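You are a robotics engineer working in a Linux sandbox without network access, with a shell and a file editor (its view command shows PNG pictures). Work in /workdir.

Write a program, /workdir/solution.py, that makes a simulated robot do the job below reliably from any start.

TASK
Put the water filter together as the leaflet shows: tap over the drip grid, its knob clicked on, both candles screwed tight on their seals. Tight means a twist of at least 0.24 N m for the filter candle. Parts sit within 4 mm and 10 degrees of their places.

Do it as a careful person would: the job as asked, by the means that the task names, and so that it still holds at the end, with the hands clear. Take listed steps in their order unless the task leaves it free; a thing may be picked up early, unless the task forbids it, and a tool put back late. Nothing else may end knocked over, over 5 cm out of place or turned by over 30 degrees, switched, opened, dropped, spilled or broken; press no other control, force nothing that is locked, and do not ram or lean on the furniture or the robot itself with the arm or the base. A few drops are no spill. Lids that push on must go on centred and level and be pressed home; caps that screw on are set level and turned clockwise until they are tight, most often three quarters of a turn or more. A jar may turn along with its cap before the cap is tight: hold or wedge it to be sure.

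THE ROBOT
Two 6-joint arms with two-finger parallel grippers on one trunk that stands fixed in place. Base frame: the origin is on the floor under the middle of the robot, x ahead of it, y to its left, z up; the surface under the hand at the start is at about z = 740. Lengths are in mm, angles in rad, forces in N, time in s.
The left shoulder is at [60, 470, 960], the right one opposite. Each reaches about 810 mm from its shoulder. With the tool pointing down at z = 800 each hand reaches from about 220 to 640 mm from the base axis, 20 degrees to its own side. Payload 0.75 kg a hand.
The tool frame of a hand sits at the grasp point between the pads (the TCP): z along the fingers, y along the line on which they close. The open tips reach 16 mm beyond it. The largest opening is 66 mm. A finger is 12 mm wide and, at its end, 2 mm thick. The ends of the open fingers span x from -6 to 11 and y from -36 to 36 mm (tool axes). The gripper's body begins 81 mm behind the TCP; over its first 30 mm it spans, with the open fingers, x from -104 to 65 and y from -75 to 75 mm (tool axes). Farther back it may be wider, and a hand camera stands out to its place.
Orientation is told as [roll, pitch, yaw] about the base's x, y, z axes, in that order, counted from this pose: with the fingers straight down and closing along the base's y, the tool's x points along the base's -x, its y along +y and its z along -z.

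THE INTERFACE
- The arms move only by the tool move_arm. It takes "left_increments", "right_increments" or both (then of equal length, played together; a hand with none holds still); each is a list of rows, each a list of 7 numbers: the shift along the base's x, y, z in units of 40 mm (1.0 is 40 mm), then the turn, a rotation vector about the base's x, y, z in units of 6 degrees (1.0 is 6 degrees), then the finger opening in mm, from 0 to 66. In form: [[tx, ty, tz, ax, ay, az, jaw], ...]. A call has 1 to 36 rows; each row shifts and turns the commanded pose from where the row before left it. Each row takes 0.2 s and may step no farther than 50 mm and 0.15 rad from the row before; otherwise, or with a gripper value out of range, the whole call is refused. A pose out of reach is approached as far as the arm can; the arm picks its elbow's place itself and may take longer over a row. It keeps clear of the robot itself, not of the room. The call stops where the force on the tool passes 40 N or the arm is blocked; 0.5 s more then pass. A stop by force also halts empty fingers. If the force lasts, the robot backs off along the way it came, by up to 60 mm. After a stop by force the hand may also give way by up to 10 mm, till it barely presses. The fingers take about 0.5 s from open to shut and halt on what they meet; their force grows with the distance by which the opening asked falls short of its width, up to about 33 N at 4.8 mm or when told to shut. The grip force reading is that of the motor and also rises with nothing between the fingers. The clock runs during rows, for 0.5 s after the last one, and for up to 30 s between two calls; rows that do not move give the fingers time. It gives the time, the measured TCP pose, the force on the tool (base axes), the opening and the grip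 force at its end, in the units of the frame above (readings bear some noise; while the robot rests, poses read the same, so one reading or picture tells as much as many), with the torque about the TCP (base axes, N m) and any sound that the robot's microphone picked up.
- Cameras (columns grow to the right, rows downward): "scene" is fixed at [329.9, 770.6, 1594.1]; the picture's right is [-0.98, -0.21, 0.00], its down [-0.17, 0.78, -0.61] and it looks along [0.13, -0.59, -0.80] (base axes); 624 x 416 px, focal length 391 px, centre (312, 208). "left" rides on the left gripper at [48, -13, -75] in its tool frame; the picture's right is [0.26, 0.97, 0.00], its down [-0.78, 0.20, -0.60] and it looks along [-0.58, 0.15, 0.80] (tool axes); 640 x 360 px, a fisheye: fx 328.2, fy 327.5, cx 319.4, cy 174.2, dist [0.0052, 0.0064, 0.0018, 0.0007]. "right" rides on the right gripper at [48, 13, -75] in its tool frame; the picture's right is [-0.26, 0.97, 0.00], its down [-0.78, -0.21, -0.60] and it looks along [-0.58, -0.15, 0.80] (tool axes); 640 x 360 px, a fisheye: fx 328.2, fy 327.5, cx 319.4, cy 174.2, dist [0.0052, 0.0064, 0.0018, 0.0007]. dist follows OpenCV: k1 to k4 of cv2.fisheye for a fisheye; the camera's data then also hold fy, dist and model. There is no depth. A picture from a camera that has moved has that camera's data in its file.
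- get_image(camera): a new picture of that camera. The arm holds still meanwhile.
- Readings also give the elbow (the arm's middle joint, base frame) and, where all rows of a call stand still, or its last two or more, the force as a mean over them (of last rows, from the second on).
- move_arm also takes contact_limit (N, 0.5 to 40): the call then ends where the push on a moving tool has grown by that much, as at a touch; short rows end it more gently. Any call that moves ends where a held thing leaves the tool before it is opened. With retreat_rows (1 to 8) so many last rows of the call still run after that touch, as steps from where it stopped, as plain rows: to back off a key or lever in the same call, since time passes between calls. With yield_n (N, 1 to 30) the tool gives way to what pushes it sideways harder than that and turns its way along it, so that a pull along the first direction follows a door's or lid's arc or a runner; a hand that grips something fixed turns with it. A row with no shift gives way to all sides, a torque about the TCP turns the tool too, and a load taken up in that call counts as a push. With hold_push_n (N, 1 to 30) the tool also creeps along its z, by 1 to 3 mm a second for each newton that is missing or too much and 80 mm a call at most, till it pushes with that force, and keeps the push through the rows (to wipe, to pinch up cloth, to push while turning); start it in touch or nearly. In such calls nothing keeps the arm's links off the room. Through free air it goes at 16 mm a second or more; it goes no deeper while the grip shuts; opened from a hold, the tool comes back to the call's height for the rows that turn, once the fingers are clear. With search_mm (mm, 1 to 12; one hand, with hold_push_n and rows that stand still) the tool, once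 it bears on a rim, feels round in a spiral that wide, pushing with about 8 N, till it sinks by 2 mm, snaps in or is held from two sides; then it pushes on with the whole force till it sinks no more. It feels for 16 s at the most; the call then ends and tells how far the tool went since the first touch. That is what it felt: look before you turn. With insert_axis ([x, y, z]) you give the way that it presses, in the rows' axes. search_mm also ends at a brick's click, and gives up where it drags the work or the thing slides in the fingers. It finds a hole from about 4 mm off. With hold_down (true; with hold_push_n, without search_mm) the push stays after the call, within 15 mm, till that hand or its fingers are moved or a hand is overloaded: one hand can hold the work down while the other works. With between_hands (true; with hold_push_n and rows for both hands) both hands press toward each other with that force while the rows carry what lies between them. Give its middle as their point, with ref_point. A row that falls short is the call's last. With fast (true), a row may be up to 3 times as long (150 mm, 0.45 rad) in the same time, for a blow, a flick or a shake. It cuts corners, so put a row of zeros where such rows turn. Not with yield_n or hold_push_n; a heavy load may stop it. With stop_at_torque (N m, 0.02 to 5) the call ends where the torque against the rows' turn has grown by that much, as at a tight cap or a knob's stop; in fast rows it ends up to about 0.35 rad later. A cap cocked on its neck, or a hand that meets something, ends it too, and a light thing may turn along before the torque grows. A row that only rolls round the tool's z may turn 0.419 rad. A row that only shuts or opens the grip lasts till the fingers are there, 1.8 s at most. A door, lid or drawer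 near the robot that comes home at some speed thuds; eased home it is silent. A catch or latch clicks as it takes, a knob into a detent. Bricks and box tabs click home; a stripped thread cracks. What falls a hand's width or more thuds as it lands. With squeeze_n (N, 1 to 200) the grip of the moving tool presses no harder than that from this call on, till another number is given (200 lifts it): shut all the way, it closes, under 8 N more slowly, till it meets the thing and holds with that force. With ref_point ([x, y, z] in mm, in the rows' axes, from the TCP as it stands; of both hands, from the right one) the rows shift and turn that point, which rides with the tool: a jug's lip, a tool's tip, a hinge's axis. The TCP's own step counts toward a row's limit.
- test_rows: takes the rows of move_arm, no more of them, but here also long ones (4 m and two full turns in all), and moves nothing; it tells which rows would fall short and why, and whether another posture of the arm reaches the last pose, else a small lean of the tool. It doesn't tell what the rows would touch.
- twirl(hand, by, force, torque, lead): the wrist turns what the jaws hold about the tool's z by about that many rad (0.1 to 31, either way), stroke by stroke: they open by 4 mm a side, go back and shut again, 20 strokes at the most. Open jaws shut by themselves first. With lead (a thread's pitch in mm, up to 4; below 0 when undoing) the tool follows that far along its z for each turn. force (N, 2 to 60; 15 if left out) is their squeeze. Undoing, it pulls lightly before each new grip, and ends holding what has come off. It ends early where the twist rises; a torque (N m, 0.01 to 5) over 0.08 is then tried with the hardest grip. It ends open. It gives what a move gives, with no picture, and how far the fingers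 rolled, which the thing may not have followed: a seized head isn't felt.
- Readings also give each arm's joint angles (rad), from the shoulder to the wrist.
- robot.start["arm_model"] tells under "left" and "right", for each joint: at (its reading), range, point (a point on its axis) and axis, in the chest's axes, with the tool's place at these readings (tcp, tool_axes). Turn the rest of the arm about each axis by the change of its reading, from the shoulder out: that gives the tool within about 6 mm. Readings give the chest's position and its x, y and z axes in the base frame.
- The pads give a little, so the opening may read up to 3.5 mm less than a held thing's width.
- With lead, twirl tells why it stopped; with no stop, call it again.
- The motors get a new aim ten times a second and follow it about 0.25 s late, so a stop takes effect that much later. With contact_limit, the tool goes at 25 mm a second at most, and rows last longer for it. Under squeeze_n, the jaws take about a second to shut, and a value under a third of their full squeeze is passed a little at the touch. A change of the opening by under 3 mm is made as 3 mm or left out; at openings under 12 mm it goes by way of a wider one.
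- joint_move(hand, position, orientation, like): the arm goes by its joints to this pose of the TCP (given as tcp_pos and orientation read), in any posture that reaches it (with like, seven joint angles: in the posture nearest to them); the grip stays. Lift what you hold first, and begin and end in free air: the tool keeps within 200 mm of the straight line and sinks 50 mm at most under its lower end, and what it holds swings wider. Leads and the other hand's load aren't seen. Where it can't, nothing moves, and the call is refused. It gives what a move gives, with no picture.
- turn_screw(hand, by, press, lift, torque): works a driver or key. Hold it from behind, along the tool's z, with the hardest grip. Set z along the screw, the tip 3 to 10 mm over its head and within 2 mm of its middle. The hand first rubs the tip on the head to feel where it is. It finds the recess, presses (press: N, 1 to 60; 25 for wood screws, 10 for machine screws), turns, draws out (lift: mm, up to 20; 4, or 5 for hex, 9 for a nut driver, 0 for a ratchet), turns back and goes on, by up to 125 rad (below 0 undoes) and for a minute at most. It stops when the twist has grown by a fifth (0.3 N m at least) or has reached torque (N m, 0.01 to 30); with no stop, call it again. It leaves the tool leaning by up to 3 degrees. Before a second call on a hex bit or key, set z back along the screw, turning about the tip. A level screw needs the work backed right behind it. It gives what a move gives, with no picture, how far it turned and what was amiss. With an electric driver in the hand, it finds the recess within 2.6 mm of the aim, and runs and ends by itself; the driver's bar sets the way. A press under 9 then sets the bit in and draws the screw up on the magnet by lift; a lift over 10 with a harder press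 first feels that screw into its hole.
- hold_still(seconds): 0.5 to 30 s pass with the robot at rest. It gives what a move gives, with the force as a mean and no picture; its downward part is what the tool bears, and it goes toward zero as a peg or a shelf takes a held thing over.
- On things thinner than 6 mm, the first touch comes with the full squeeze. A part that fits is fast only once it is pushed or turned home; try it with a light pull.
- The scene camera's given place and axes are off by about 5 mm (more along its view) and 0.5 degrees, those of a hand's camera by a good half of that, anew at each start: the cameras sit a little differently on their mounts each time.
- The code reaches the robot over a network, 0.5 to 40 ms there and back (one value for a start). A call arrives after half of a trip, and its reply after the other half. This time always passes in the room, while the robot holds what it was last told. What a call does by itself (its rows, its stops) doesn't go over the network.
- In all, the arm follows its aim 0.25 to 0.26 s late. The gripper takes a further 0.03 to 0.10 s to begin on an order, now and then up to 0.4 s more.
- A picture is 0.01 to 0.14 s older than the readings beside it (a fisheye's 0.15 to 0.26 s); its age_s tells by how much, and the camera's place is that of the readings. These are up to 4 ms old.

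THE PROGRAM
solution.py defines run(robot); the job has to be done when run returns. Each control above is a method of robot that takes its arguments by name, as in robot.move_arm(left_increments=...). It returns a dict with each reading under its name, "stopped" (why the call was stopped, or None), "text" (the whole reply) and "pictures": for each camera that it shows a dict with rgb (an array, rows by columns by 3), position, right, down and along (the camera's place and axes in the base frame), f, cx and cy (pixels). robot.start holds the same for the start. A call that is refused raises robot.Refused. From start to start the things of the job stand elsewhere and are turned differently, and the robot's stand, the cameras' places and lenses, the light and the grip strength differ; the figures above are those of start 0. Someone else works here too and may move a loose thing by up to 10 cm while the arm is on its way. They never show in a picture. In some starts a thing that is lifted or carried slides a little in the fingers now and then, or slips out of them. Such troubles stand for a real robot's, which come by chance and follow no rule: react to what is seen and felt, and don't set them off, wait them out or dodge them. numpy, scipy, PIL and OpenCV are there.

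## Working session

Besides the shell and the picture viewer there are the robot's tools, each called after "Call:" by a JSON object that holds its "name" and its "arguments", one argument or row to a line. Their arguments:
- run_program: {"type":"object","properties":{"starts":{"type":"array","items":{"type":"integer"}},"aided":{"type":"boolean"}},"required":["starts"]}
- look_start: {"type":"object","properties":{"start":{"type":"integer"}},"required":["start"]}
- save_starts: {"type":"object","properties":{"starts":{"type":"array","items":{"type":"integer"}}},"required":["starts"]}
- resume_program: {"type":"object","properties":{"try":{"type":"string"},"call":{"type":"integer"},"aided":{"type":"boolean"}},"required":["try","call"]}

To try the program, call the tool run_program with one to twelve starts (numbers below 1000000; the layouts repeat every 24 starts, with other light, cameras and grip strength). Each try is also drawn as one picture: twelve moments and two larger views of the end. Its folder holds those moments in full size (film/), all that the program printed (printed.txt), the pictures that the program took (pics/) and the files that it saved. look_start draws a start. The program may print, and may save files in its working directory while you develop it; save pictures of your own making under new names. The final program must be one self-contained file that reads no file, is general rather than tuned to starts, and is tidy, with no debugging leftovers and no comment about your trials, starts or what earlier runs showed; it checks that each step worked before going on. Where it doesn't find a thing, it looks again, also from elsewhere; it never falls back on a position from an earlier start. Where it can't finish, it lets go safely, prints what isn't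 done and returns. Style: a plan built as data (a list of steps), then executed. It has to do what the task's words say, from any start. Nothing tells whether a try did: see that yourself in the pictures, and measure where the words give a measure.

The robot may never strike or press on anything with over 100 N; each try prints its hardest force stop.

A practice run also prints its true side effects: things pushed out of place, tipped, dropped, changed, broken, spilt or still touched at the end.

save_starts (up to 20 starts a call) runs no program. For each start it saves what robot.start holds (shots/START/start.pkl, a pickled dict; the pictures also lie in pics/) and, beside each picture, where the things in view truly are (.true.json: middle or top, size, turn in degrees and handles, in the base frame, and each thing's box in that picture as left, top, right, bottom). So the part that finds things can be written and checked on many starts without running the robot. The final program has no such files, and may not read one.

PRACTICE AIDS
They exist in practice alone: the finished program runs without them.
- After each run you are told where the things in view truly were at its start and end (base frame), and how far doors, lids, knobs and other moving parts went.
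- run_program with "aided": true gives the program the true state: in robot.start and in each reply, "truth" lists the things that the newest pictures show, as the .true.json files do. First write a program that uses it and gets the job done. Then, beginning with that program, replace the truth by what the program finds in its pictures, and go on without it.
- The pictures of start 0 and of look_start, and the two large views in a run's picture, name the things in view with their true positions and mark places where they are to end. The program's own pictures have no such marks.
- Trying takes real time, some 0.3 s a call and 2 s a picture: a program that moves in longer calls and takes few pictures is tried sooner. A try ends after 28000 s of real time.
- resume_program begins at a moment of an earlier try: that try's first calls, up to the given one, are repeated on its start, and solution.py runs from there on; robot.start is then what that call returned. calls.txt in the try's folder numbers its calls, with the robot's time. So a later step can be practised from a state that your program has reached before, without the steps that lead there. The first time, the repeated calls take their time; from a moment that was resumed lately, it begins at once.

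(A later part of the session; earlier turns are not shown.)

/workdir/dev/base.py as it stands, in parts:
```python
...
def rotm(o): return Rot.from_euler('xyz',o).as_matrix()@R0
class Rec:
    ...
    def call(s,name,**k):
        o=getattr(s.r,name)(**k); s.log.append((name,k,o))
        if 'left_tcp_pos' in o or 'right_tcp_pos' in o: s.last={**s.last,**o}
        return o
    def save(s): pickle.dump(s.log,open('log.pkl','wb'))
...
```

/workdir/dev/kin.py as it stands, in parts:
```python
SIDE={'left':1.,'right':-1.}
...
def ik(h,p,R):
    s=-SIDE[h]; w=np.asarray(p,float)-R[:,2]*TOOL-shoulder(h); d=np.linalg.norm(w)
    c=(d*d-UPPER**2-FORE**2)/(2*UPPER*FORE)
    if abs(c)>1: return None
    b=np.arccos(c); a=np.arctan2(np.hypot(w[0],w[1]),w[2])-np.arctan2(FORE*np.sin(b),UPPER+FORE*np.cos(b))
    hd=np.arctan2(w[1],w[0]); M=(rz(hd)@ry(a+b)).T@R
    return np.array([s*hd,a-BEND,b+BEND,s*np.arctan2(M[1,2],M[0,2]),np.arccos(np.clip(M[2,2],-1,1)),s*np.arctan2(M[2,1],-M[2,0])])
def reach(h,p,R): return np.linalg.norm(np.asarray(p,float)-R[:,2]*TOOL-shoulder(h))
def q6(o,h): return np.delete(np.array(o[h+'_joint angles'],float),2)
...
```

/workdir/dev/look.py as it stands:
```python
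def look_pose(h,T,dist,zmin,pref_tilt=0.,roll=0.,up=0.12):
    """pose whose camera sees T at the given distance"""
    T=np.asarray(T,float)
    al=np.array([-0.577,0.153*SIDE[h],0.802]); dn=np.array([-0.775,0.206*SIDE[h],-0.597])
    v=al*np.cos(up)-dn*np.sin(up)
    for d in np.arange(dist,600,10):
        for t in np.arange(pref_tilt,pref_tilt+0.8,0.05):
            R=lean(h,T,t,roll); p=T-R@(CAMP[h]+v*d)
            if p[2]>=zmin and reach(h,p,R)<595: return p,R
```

```bash
cd /workdir; cat > dev/t.py <<'E'
exec(open('dev/base.py').read()); exec(open('dev/kin.py').read())
np.set_printoptions(suppress=True,linewidth=200)
L=pickle.load(open('runs/005_start0/log.pkl','rb'))
cmd={h:[np.array(L[0][2][h+'_tcp_pos']),rotm(L[0][2][h+'_orientation'])] for h in SIDE}
h='right'; prev={h:q6(L[0][2],h) for h in SIDE}
for i,(n,k,o) in enumerate(L):
    if n=='move_arm':
        h='left' if 'left_increments' in k else 'right'
        for r in k[h+'_increments']:
            cmd[h][0]=cmd[h][0]+np.array(r[:3])*40; cmd[h][1]=Rot.from_rotvec(np.radians(r[3:6])*6).as_matrix()@cmd[h][1]
    if h+'_tcp_pos' in o and (15<i<66 or i>100):
        q=ik(h,*cmd[h]); m=q6(o,h)
        if q is not None: print(i,n[:4],h[0],np.round((m-prev[h])*1000).astype(int),np.round((q-m)*1000).astype(int),round(reach(h,*cmd[h])))
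        prev[h]=m
print(L[23][2]['text'])
E
python3 dev/t.py
python3 -c "
import cv2,glob
f=sorted(glob.glob('runs/005_start0/pics/*.png'))[3:]
print(len(f))
ims=[cv2.rotate(cv2.imread(x),cv2.ROTATE_180) for x in f]
cv2.imwrite('dev/m.png',cv2.vconcat([cv2.hconcat([cv2.resize(ims[i],None,fx=2,fy=2,interpolation=cv2.INTER_CUBIC)]) for i in (1,20)]))
import numpy as np
g=ims[2:19]+ims[21:]
g+=[g[0]*0]*(27-len(g))
for j in range(3):
  cv2.imwrite(f'dev/g{j}.png',cv2.vconcat([cv2.hconcat(g[j*9+i*3:j*9+i*3+3]) for i in range(3)]))
"
```

```text
16 move l [ -848   550  -384     3  -185 -1021] [  4   1 -30 -21  11   2] 583
17 move l [   40  -712  1228   -83 -1046   101] [ 14 -25  21 -56 -25  56] 370
18 move l [   9   -4   88  -32 -134   35] [ 12  15   6 -61 -15  65] 352
19 hold l [ 1  0  3 -1 -5  0] [ 11  15   3 -60 -10  65] 352
21 move l [ 0  0 -3 10 41 -8] [ 11 -15 -16 -50   0  51] 358
22 move l [-340  451 -911  110  981 -147] [  6  10 -17 -21  -1  17] 536
23 move l [  -2  144  153   -7 -282    7] [  3  17  -5 -22  -6  21] 511
24 hold l [-2  0  2  0 -2  0] [  5  17  -7 -22  -4  21] 511
26 move l [   0  -76 -138    0  263    0] [  5 -32 -14 -20   2  15] 534
27 move l [  13 -564  831  -28 -867   37] [ 18 -20  16 -64 -25  74] 365
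28 move l [  15  213  166 -234 -402  249] [  16   25   -6 -243   -3  251] 329
29 hold l [  0   3   1 -17  -7  12] [  16   22   -7 -226    4  239] 329
31 move l [   2 -181  -83  206  304 -207] [ 14 -19 -16 -53   4  59] 352
32 move l [ 128 -142  -46   73  726  -70] [ 18 -16  -4 -15  -3  21] 361
33 move l [  12  107  136    0 -270    2] [ 14  26   5 -17 -18  27] 324
34 hold l [ 0  2  2  0 -6  0] [ 14  24   3 -17 -12  27] 324
36 move l [   0  216 -352   12  486   -2] [  9  22 -19  -9  -1  16] 414
37 hold l [ 0  4 -7  0  7  2] [  9  18 -12  -9  -8  14] 414
39 move l [  0 -23 -67   0 120   1] [  9 -20  -4  -9  -8  13] 427
40 move l [ 328  -28  -40   -3 -265  -22] [ 16 -16  -7 -23 -23  14] 436
41 move l [  10  110  115   -9 -288   -6] [ 16  18   5 -25 -16  30] 408
42 hold l [ 2  3  4  0 -5  0] [ 14  15   1 -25 -11  30] 408
44 move l [  0 -89 -91   0 223   0] [ 14 -21 -13 -22  -4  24] 431
45 move l [  39 -502  609  -77 -663  109] [ 20  -8  17 -71 -30  80] 276
46 move l [  -7  242  162 -413 -417  415] [   22    66    11 -1498    10  1515] 233
47 hold l [  0   2   4 -30  -9  21] [   22    64     7 -1468    19  1494] 233
49 move l [   7 -213  -89  424  332 -415] [ 15  14   1 -74 -36  80] 259
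50 move l [ 300  436 -737   99  823 -137] [ 12  27  -1 -15 -23  12] 439
51 move l [   7  276  135    4 -387   -6] [ 14  39   1 -28 -35  32] 410
52 hold l [ 0  2  2  0 -4  0] [ 14  37  -1 -28 -31  32] 410
54 move l [   5  164 -290   -7  433   12] [  8  37 -27 -14  -9  14] 475
55 hold l [  0   5 -11   0  12   0] [  8  32 -16 -14 -21  14] 475
57 move l [   0 -159 -146    0  344    0] [  8 -21   5 -13 -28  10] 498
58 move l [ 110   -7  -81    3 -251   -2] [ 13 -23  10 -20 -40  16] 510
59 move l [   9  124  177   -5 -367    2] [ 11  30   4 -23 -29  25] 481
60 hold l [ 0  2  1  0 -3  0] [ 11  28   3 -23 -26  25] 481
62 move l [   0  286 -464    5  539    0] [  8  32 -30 -15  -3  11] 557
63 hold l [  0   7 -10   0   9   0] [  8  25 -20 -15 -12  11] 557
65 move l [   0  -78 -203    0  323    0] [  8 -27  -2 -15 -20   7] 576
101 move r [-379  673 -682   -7 -207 -866] [  3  18 -25 -20  12  13] 583
102 hold r [ 0  2  5  0 -4  0] [  3  16 -30 -20  16  13] 583
104 move r [   0   -2 -119    0  117    0] [  3  20 -46 -20  32  10] 593
105 move r [  21 -502  988  -37 -782   54] [ 11 -34  12 -42 -15  47] 452
106 move r [  10   -4  101  -35 -178   47] [  7   8   4 -42 -10  41] 433
107 hold r [ 0  0  2 -2 -5  0] [  7   8   2 -40  -5  41] 433
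109 move r [  0 -12 -21   9  70 -10] [  7 -27 -16 -31  10  31] 441
110 move r [ 184  297 -752   77  967  -98] [ 12   9 -17 -18  13   6] 563
111 move r [  12   91  159   -4 -210    0] [  8  14  -7 -20  -1  13] 542
112 hold r [ 0  1  1  0 -3  0] [  8  13  -8 -20   2  13] 542
114 move r [   2  -22 -127    0  194    0] [  6 -32 -22 -20  16  10] 560
115 move r [  22 -617  951  -66 -931   79] [  9 -25   9 -36 -13  39] 384
116 move r [   0  144  138  -40 -314   43] [  8  19   1 -90 -11  98] 353
117 hold r [ 0  1  4 -2 -5  2] [  8  18  -3 -88  -6  96] 353
119 move r [   2 -110  -70   58  215  -59] [  6 -20  -9 -48   0  53] 371
120 move r [-230  -47 -157   49  731  -37] [  3   1 -11 -21   2  16] 408
121 move r [  -9  115  104   -2 -213   -9] [  6  23  -1 -25 -10  25] 382
122 hold r [ 0  2  2  0 -2  0] [  6  21  -3 -25  -8  25] 382
124 move r [  2 -63 -82   0 180   0] [  4 -18 -10 -23   3  20] 402
125 move r [  52 -553  606 -106 -627  138] [ 10  -6  15 -52 -22  55] 242
126 move r [  -4  267  171 -669 -439  679] [   12    77    13 -1363    18  1370] 194
127 hold r [  0   2   0 -30  -2  21] [   12    75    13 -1333    20  1349] 194
129 move r [   6 -243 -107  702  358 -707] [  6  22  12 -77 -45  84] 225
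130 move r [  347   843 -1227   103   912  -148] [ 11  25  -4 -19 -17   5] 510
131 move r [  16  232  133   -2 -347   -7] [  6  35  -9 -21 -23  12] 489
132 hold r [ 0  4  0  0 -3  0] [  6  31  -9 -21 -20  12] 489
134 move r [  -2  218 -419    9  499  -10] [  5  34 -32 -19   2  11] 555
135 hold r [ 0  4 -9  0  9  0] [  5  30 -23 -19  -7  11] 555
clock: 24.3
left_tcp_pos: [566.2, 516.7, 826.4]
left_orientation: [0.0, -0.012, 0.105]
left_wrist_force: [5.1, 0.5, 3.8]
left_wrist_torque: [-0.14, 0.21, 0.0]
left_width: 65.9
left_finger_force: 0.1
left_joint angles: [-0.091, 0.682, 0.0, 1.335, 0.0, 1.114, 0.014]
left_elbow: [294.0, 491.9, 1155.0]
right_tcp_pos: [301.0, -449.9, 1052.1]
right_orientation: [0.014, 0.007, -0.004]
right_wrist_force: [4.3, 0.9, 0.0]
right_wrist_torque: [-0.03, -0.16, -0.05]
right_width: 65.9
right_finger_force: 0.2
right_joint angles: [0.072, -0.382, 0.0, 1.983, 0.014, 1.548, 0.075]
right_elbow: [3.0, -474.0, 1261.0]
left joints allow a turn about the tool's z of: [2.967, -2.967]
chest position: [-0.1, -0.1, 960.1]
chest axes: [[1.0, 0.0, 0.0], [0.0, 1.0, 0.0], [0.0, 0.0, 1.0]]
29
```

View /workdir/dev/m.png

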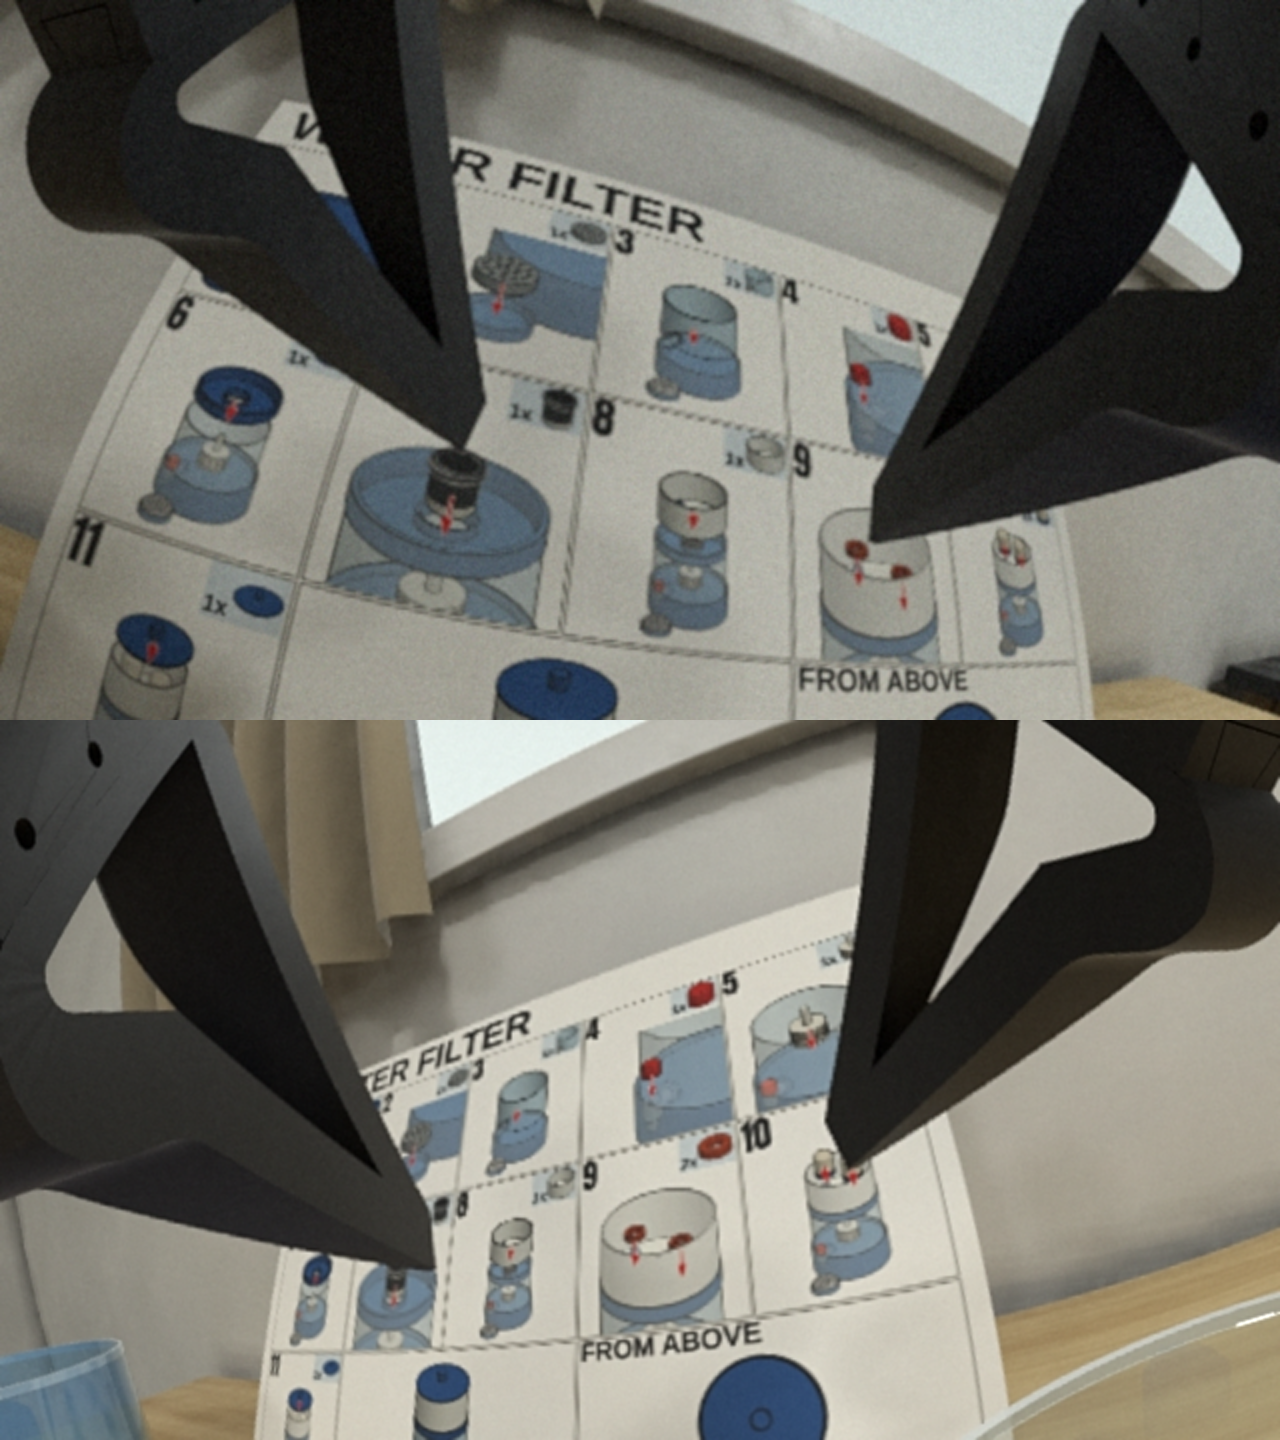

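View /workdir/dev/g0.png

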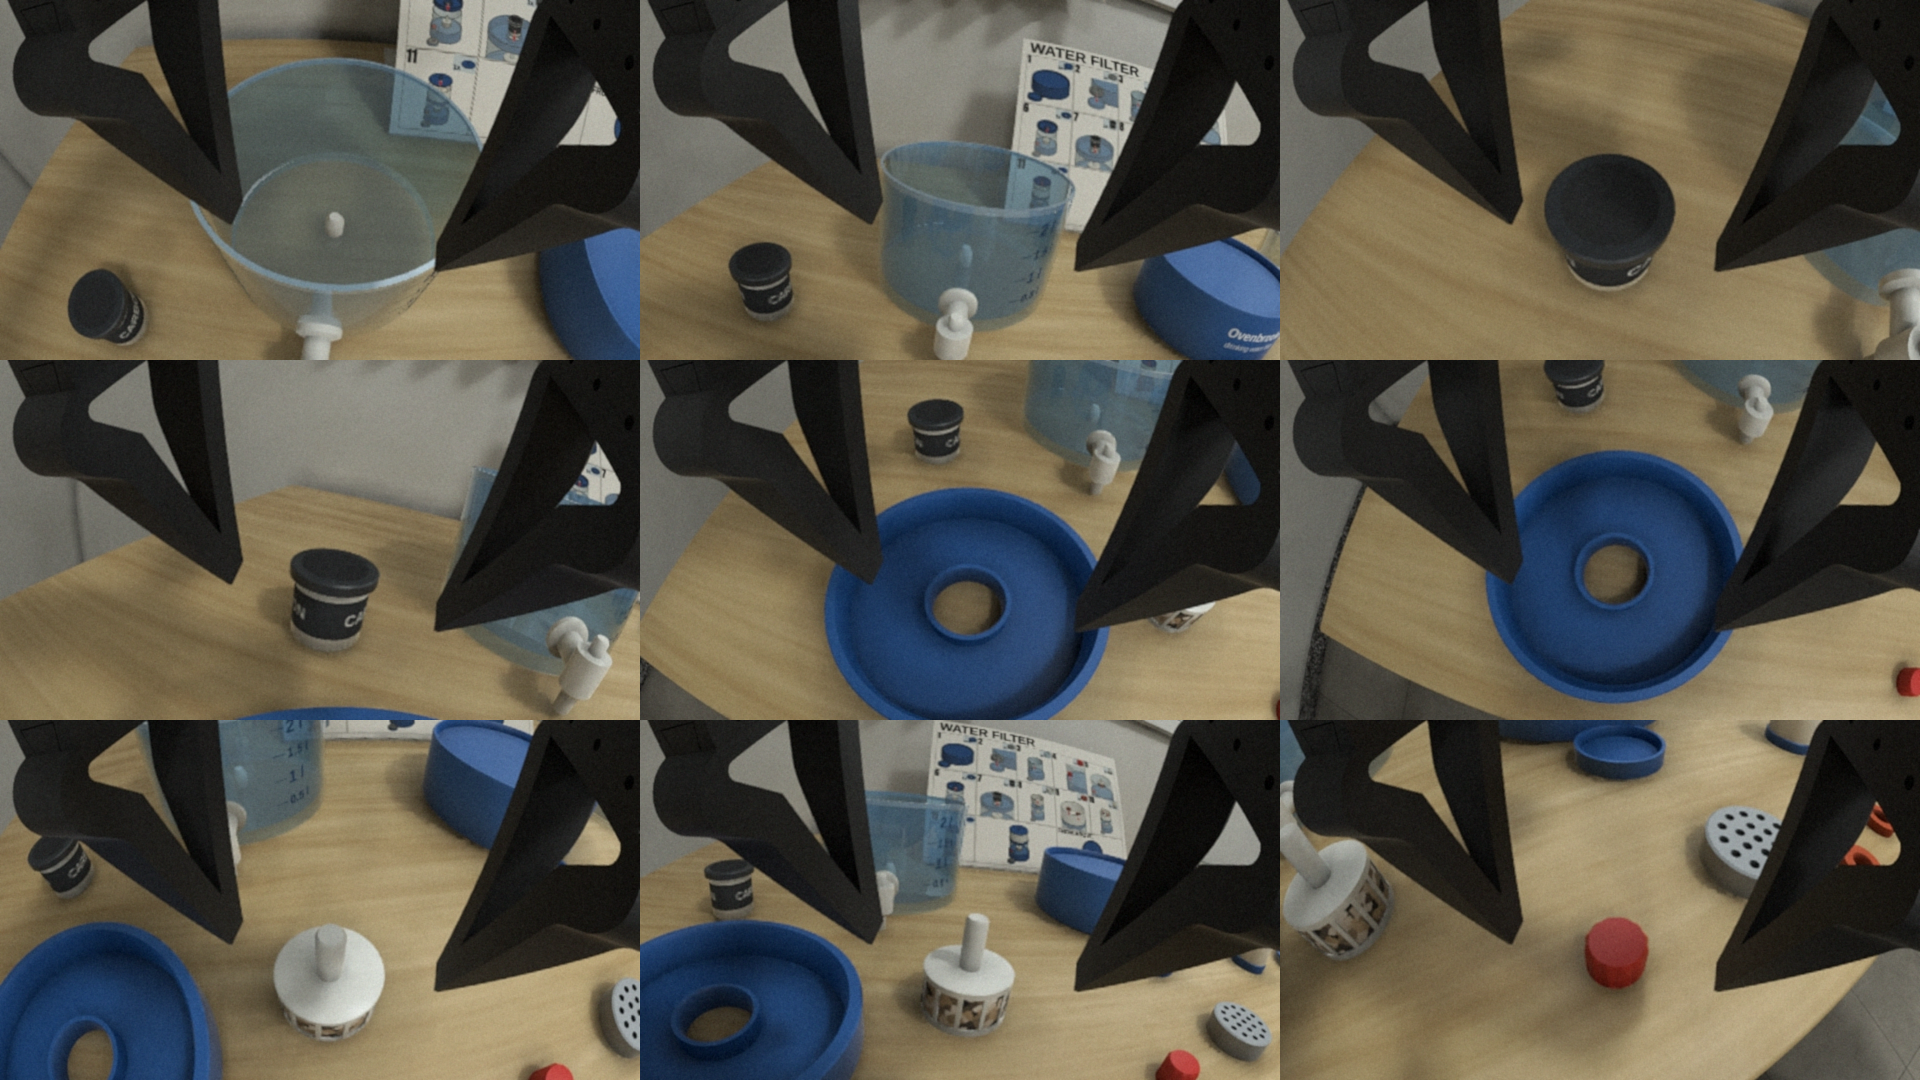

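View /workdir/dev/g1.png

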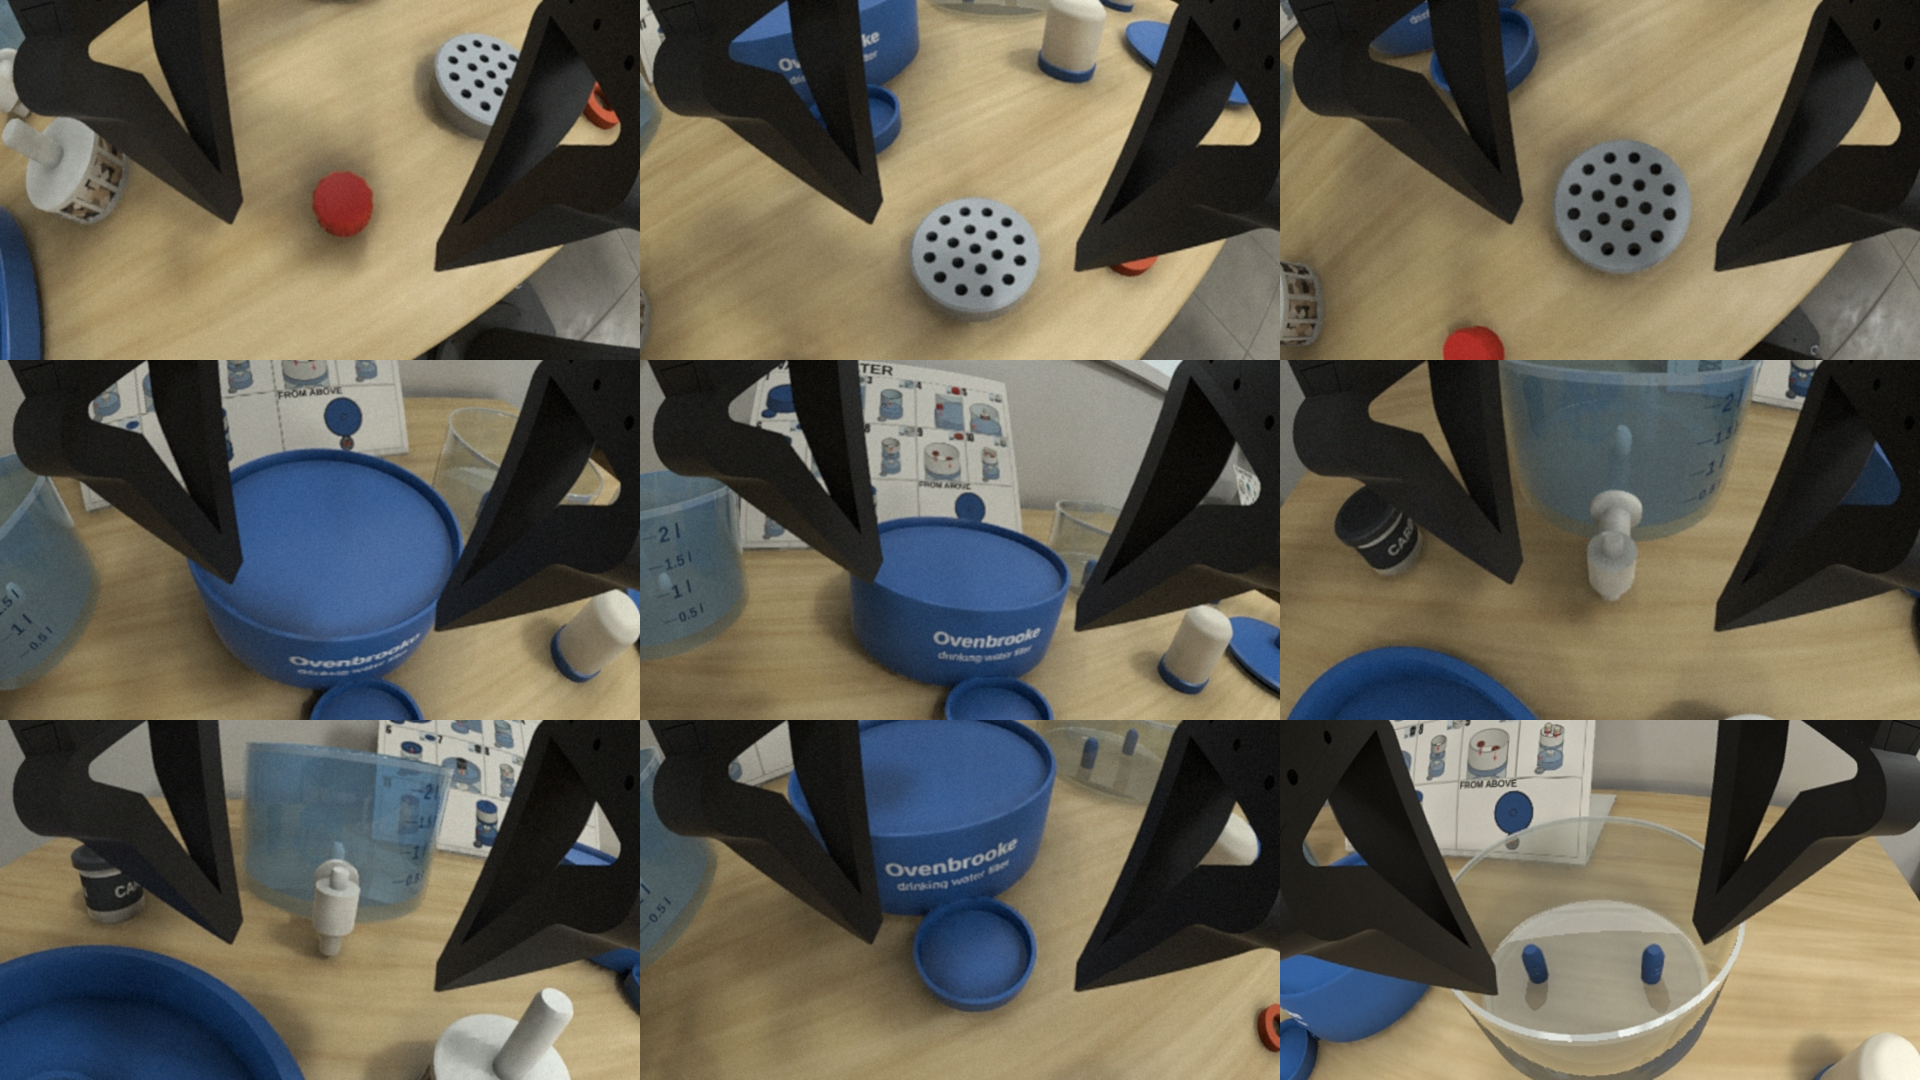

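View /workdir/dev/g2.png

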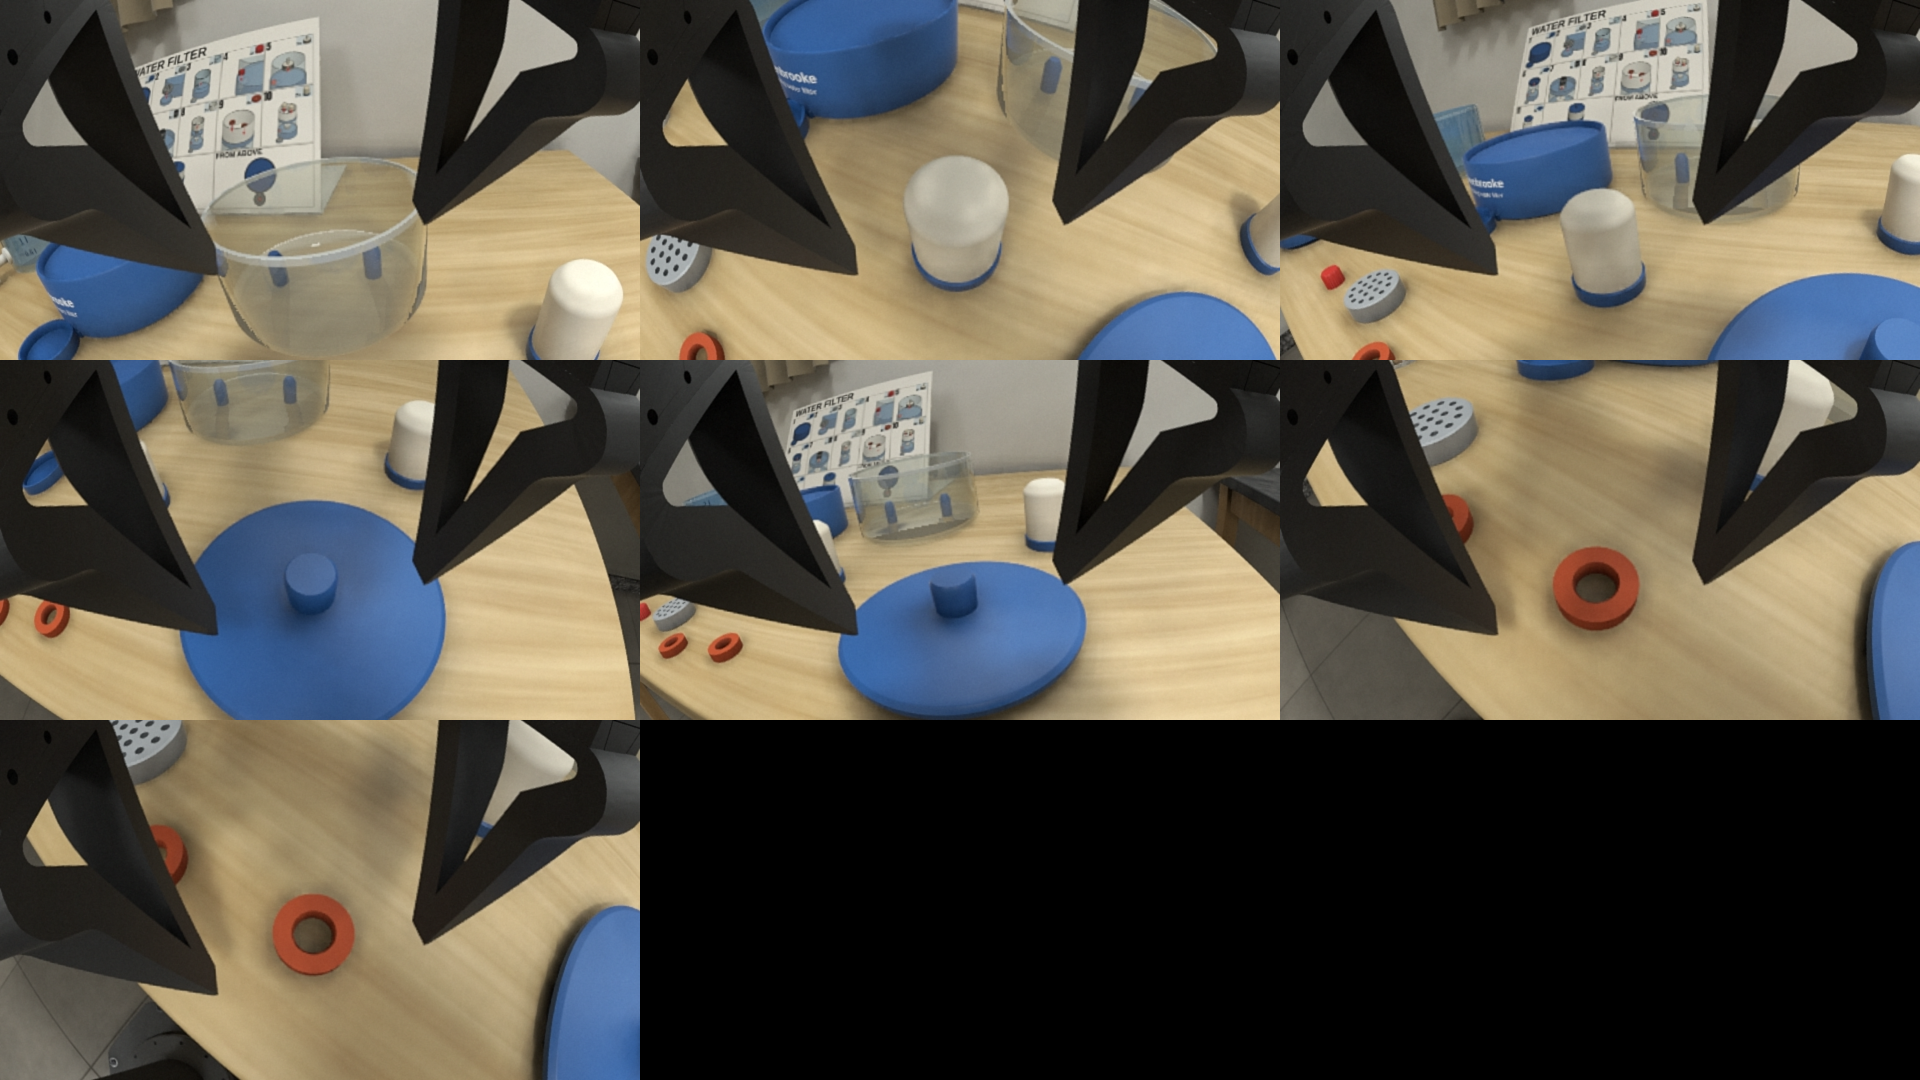

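```bash
cd /workdir; cat > dev/zoom.py <<'E'
import cv2,glob,sys,numpy as np
def crop(f,x,y,w,h,s,gain=1.4):
    im=cv2.rotate(cv2.imread(f),cv2.ROTATE_180)
    c=cv2.resize(im[y:y+h,x:x+w],None,fx=s,fy=s,interpolation=cv2.INTER_CUBIC)
    return np.clip(c*gain,0,255).astype(np.uint8)
if __name__=='__main__':
    f=sorted(glob.glob('runs/005_start0/pics/*.png'))[3:]
    a=cv2.hconcat([crop(f[17],220,10,240,240,3),crop(f[21],200,80,240,240,3,1.1)])
    b=cv2.hconcat([crop(f[22],200,120,240,240,3,1.1),crop(f[3],220,120,240,240,3)])
    cv2.imwrite('dev/m.png',cv2.vconcat([a,b]))
E
python3 dev/zoom.py
```

```text
(no output)
```

View /workdir/dev/m.png

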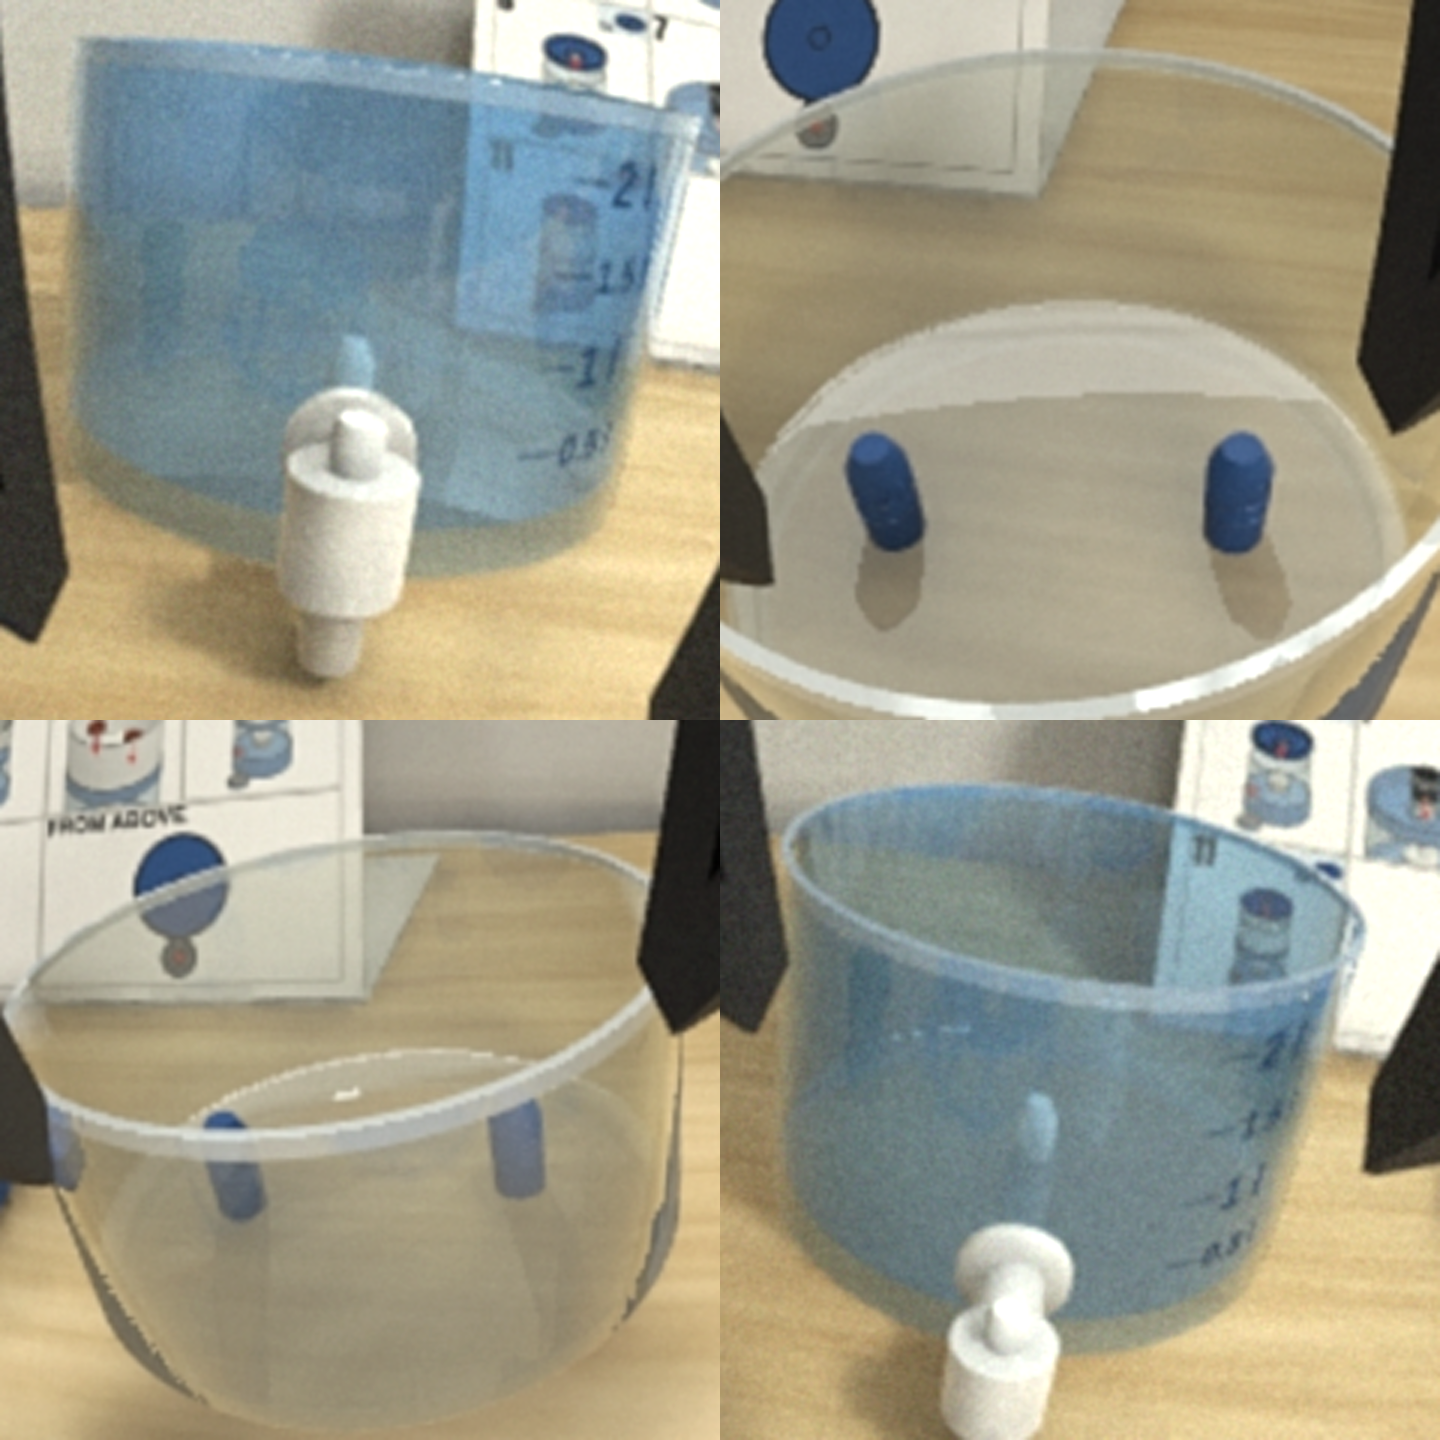

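```bash
cd /workdir; cat > dev/e3.py <<'E'
def run(robot):
    r=Rec(robot)
    h='left'
    def mv(d,n=1,jaw=66,w=(0,0,0),**k):
        return r.call('move_arm',left_increments=[[d[0]/40/n,d[1]/40/n,d[2]/40/n,w[0]/6/n,w[1]/6/n,w[2]/6/n,jaw]]*n,**k)
    mv([0,0,0]); mv([150,150,-100],6); mv([0,0,0],5); mv([0,0,0],10); r.call('hold_still',seconds=3)
    for i in range(6): mv([0,0,-2])
    for i in range(16): mv([0,0,2])
    for i in range(4): mv([0,0,-10])
    for i in range(6): mv([2,0,0])
    for i in range(8): mv([-2,0,0])
    for i in range(6): mv([0,2,0])
    for i in range(8): mv([0,-2,0])
    for i in range(4): mv([0,0,0],w=(0,0,1))
    for i in range(4): mv([0,0,0],w=(0,0,-1))
    mv([0,0,-30],3,contact_limit=10); mv([0,0,0],3); mv([0,0,30],3,contact_limit=10); mv([0,0,0],3)
    mv([0,0,-30],3,contact_limit=3); mv([0,0,0],3); mv([0,0,30],3,contact_limit=3); mv([0,0,0],3)
    mv([0,0,-30],3); mv([0,0,0],3)
    r.call('joint_move',hand='left',position=[450,250,950],orientation=[0,0,0]); mv([0,0,0],3); mv([0,0,-10],3); mv([0,0,10],3)
    r.save()
E
cat dev/base.py dev/kin.py dev/look.py dev/e3.py > solution.py
cat > dev/t.py <<'E'
import sys
exec(open('dev/base.py').read()); exec(open('dev/kin.py').read())
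np.set_printoptions(suppress=True,linewidth=200)
L=pickle.load(open(sys.argv[1]+'/log.pkl','rb'))
cmd={h:[np.array(L[0][2][h+'_tcp_pos']),rotm(L[0][2][h+'_orientation'])] for h in SIDE}
h='left'; prev={h:q6(L[0][2],h) for h in SIDE}; pp={h:cmd[h][0] for h in SIDE}
for i,(n,k,o) in enumerate(L):
    d=''
    if n=='move_arm':
        h='left' if 'left_increments' in k else 'right'
        for r in k[h+'_increments']:
            cmd[h][0]=cmd[h][0]+np.array(r[:3])*40; cmd[h][1]=Rot.from_rotvec(np.radians(r[3:6])*6).as_matrix()@cmd[h][1]
        d=np.round(np.sum(k[h+'_increments'],0)[:3]*40).astype(int)
    if n=='joint_move': cmd[h]=[np.array(k['position'],float),rotm(k['orientation'])]
    if h+'_tcp_pos' in o:
        q=ik(h,*cmd[h]); m=q6(o,h); p=np.array(o[h+'_tcp_pos'])
        if q is not None: print(i,o['clock'],d,np.round(p-pp[h],1),np.round(p-cmd[h][0],1),np.round((q-m)*1000).astype(int),np.round(o[h+'_wrist_force']).astype(int),o['stopped'] or '')
        prev[h]=m; pp[h]=p
E
```

```text
(no output)
```

Call:
{"name": "run_program", "arguments": {
  "starts": [0]
}}

```text
start 0: the program ran to its end; ended at 73 s after 81 calls; force stops 0; side effects: none; picture: runs/006_start0/film.png
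truly, at the start (base frame, mm): filter stand middle [607.0, 81.0, 776.0], turned -98.0 degrees; drip grid middle [382.0, 85.0, 749.0], turned 97.0 degrees; tap tank middle [663.0, 362.0, 799.0], turned -92.0 degrees; stone cage middle [456.0, 304.0, 774.0], turned 100.0 degrees; middle dish middle [418.0, 458.0, 756.0], turned 85.0 degrees; carbon cartridge middle [586.0, 526.0, 765.0], turned 101.0 degrees; candle tank middle [664.0, -152.0, 788.0], turned -81.0 degrees; filter lid middle [425.0, -275.0, 762.0], turned 86.0 degrees; rubber seal middle [338.0, 12.0, 744.0], turned 75.0 degrees; rubber seal middle [358.0, -71.0, 744.0], turned 77.0 degrees; tap knob middle [365.0, 183.0, 749.0], turned 120.0 degrees; filter candle middle [487.0, -99.0, 776.0], turned 85.0 degrees; filter candle middle [583.0, -338.0, 776.0], turned 81.0 degrees
truly, at the end (base frame, mm): filter stand middle [607.0, 81.0, 776.0], turned -98.0 degrees; drip grid middle [382.0, 85.0, 749.0], turned 97.0 degrees; tap tank middle [663.0, 362.0, 799.0], turned -92.0 degrees; stone cage middle [456.0, 304.0, 774.0], turned 100.0 degrees; middle dish middle [418.0, 458.0, 756.0], turned 85.0 degrees; carbon cartridge middle [586.0, 526.0, 765.0], turned 101.0 degrees; candle tank middle [664.0, -152.0, 788.0], turned -81.0 degrees; filter lid middle [425.0, -275.0, 762.0], turned 86.0 degrees; rubber seal middle [338.0, 12.0, 744.0], turned 75.0 degrees; rubber seal middle [358.0, -71.0, 744.0], turned 77.0 degrees; tap knob middle [365.0, 183.0, 749.0], turned 120.0 degrees; filter candle middle [487.0, -99.0, 776.0], turned 85.0 degrees; filter candle middle [583.0, -338.0, 776.0], turned 81.0 degrees
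```

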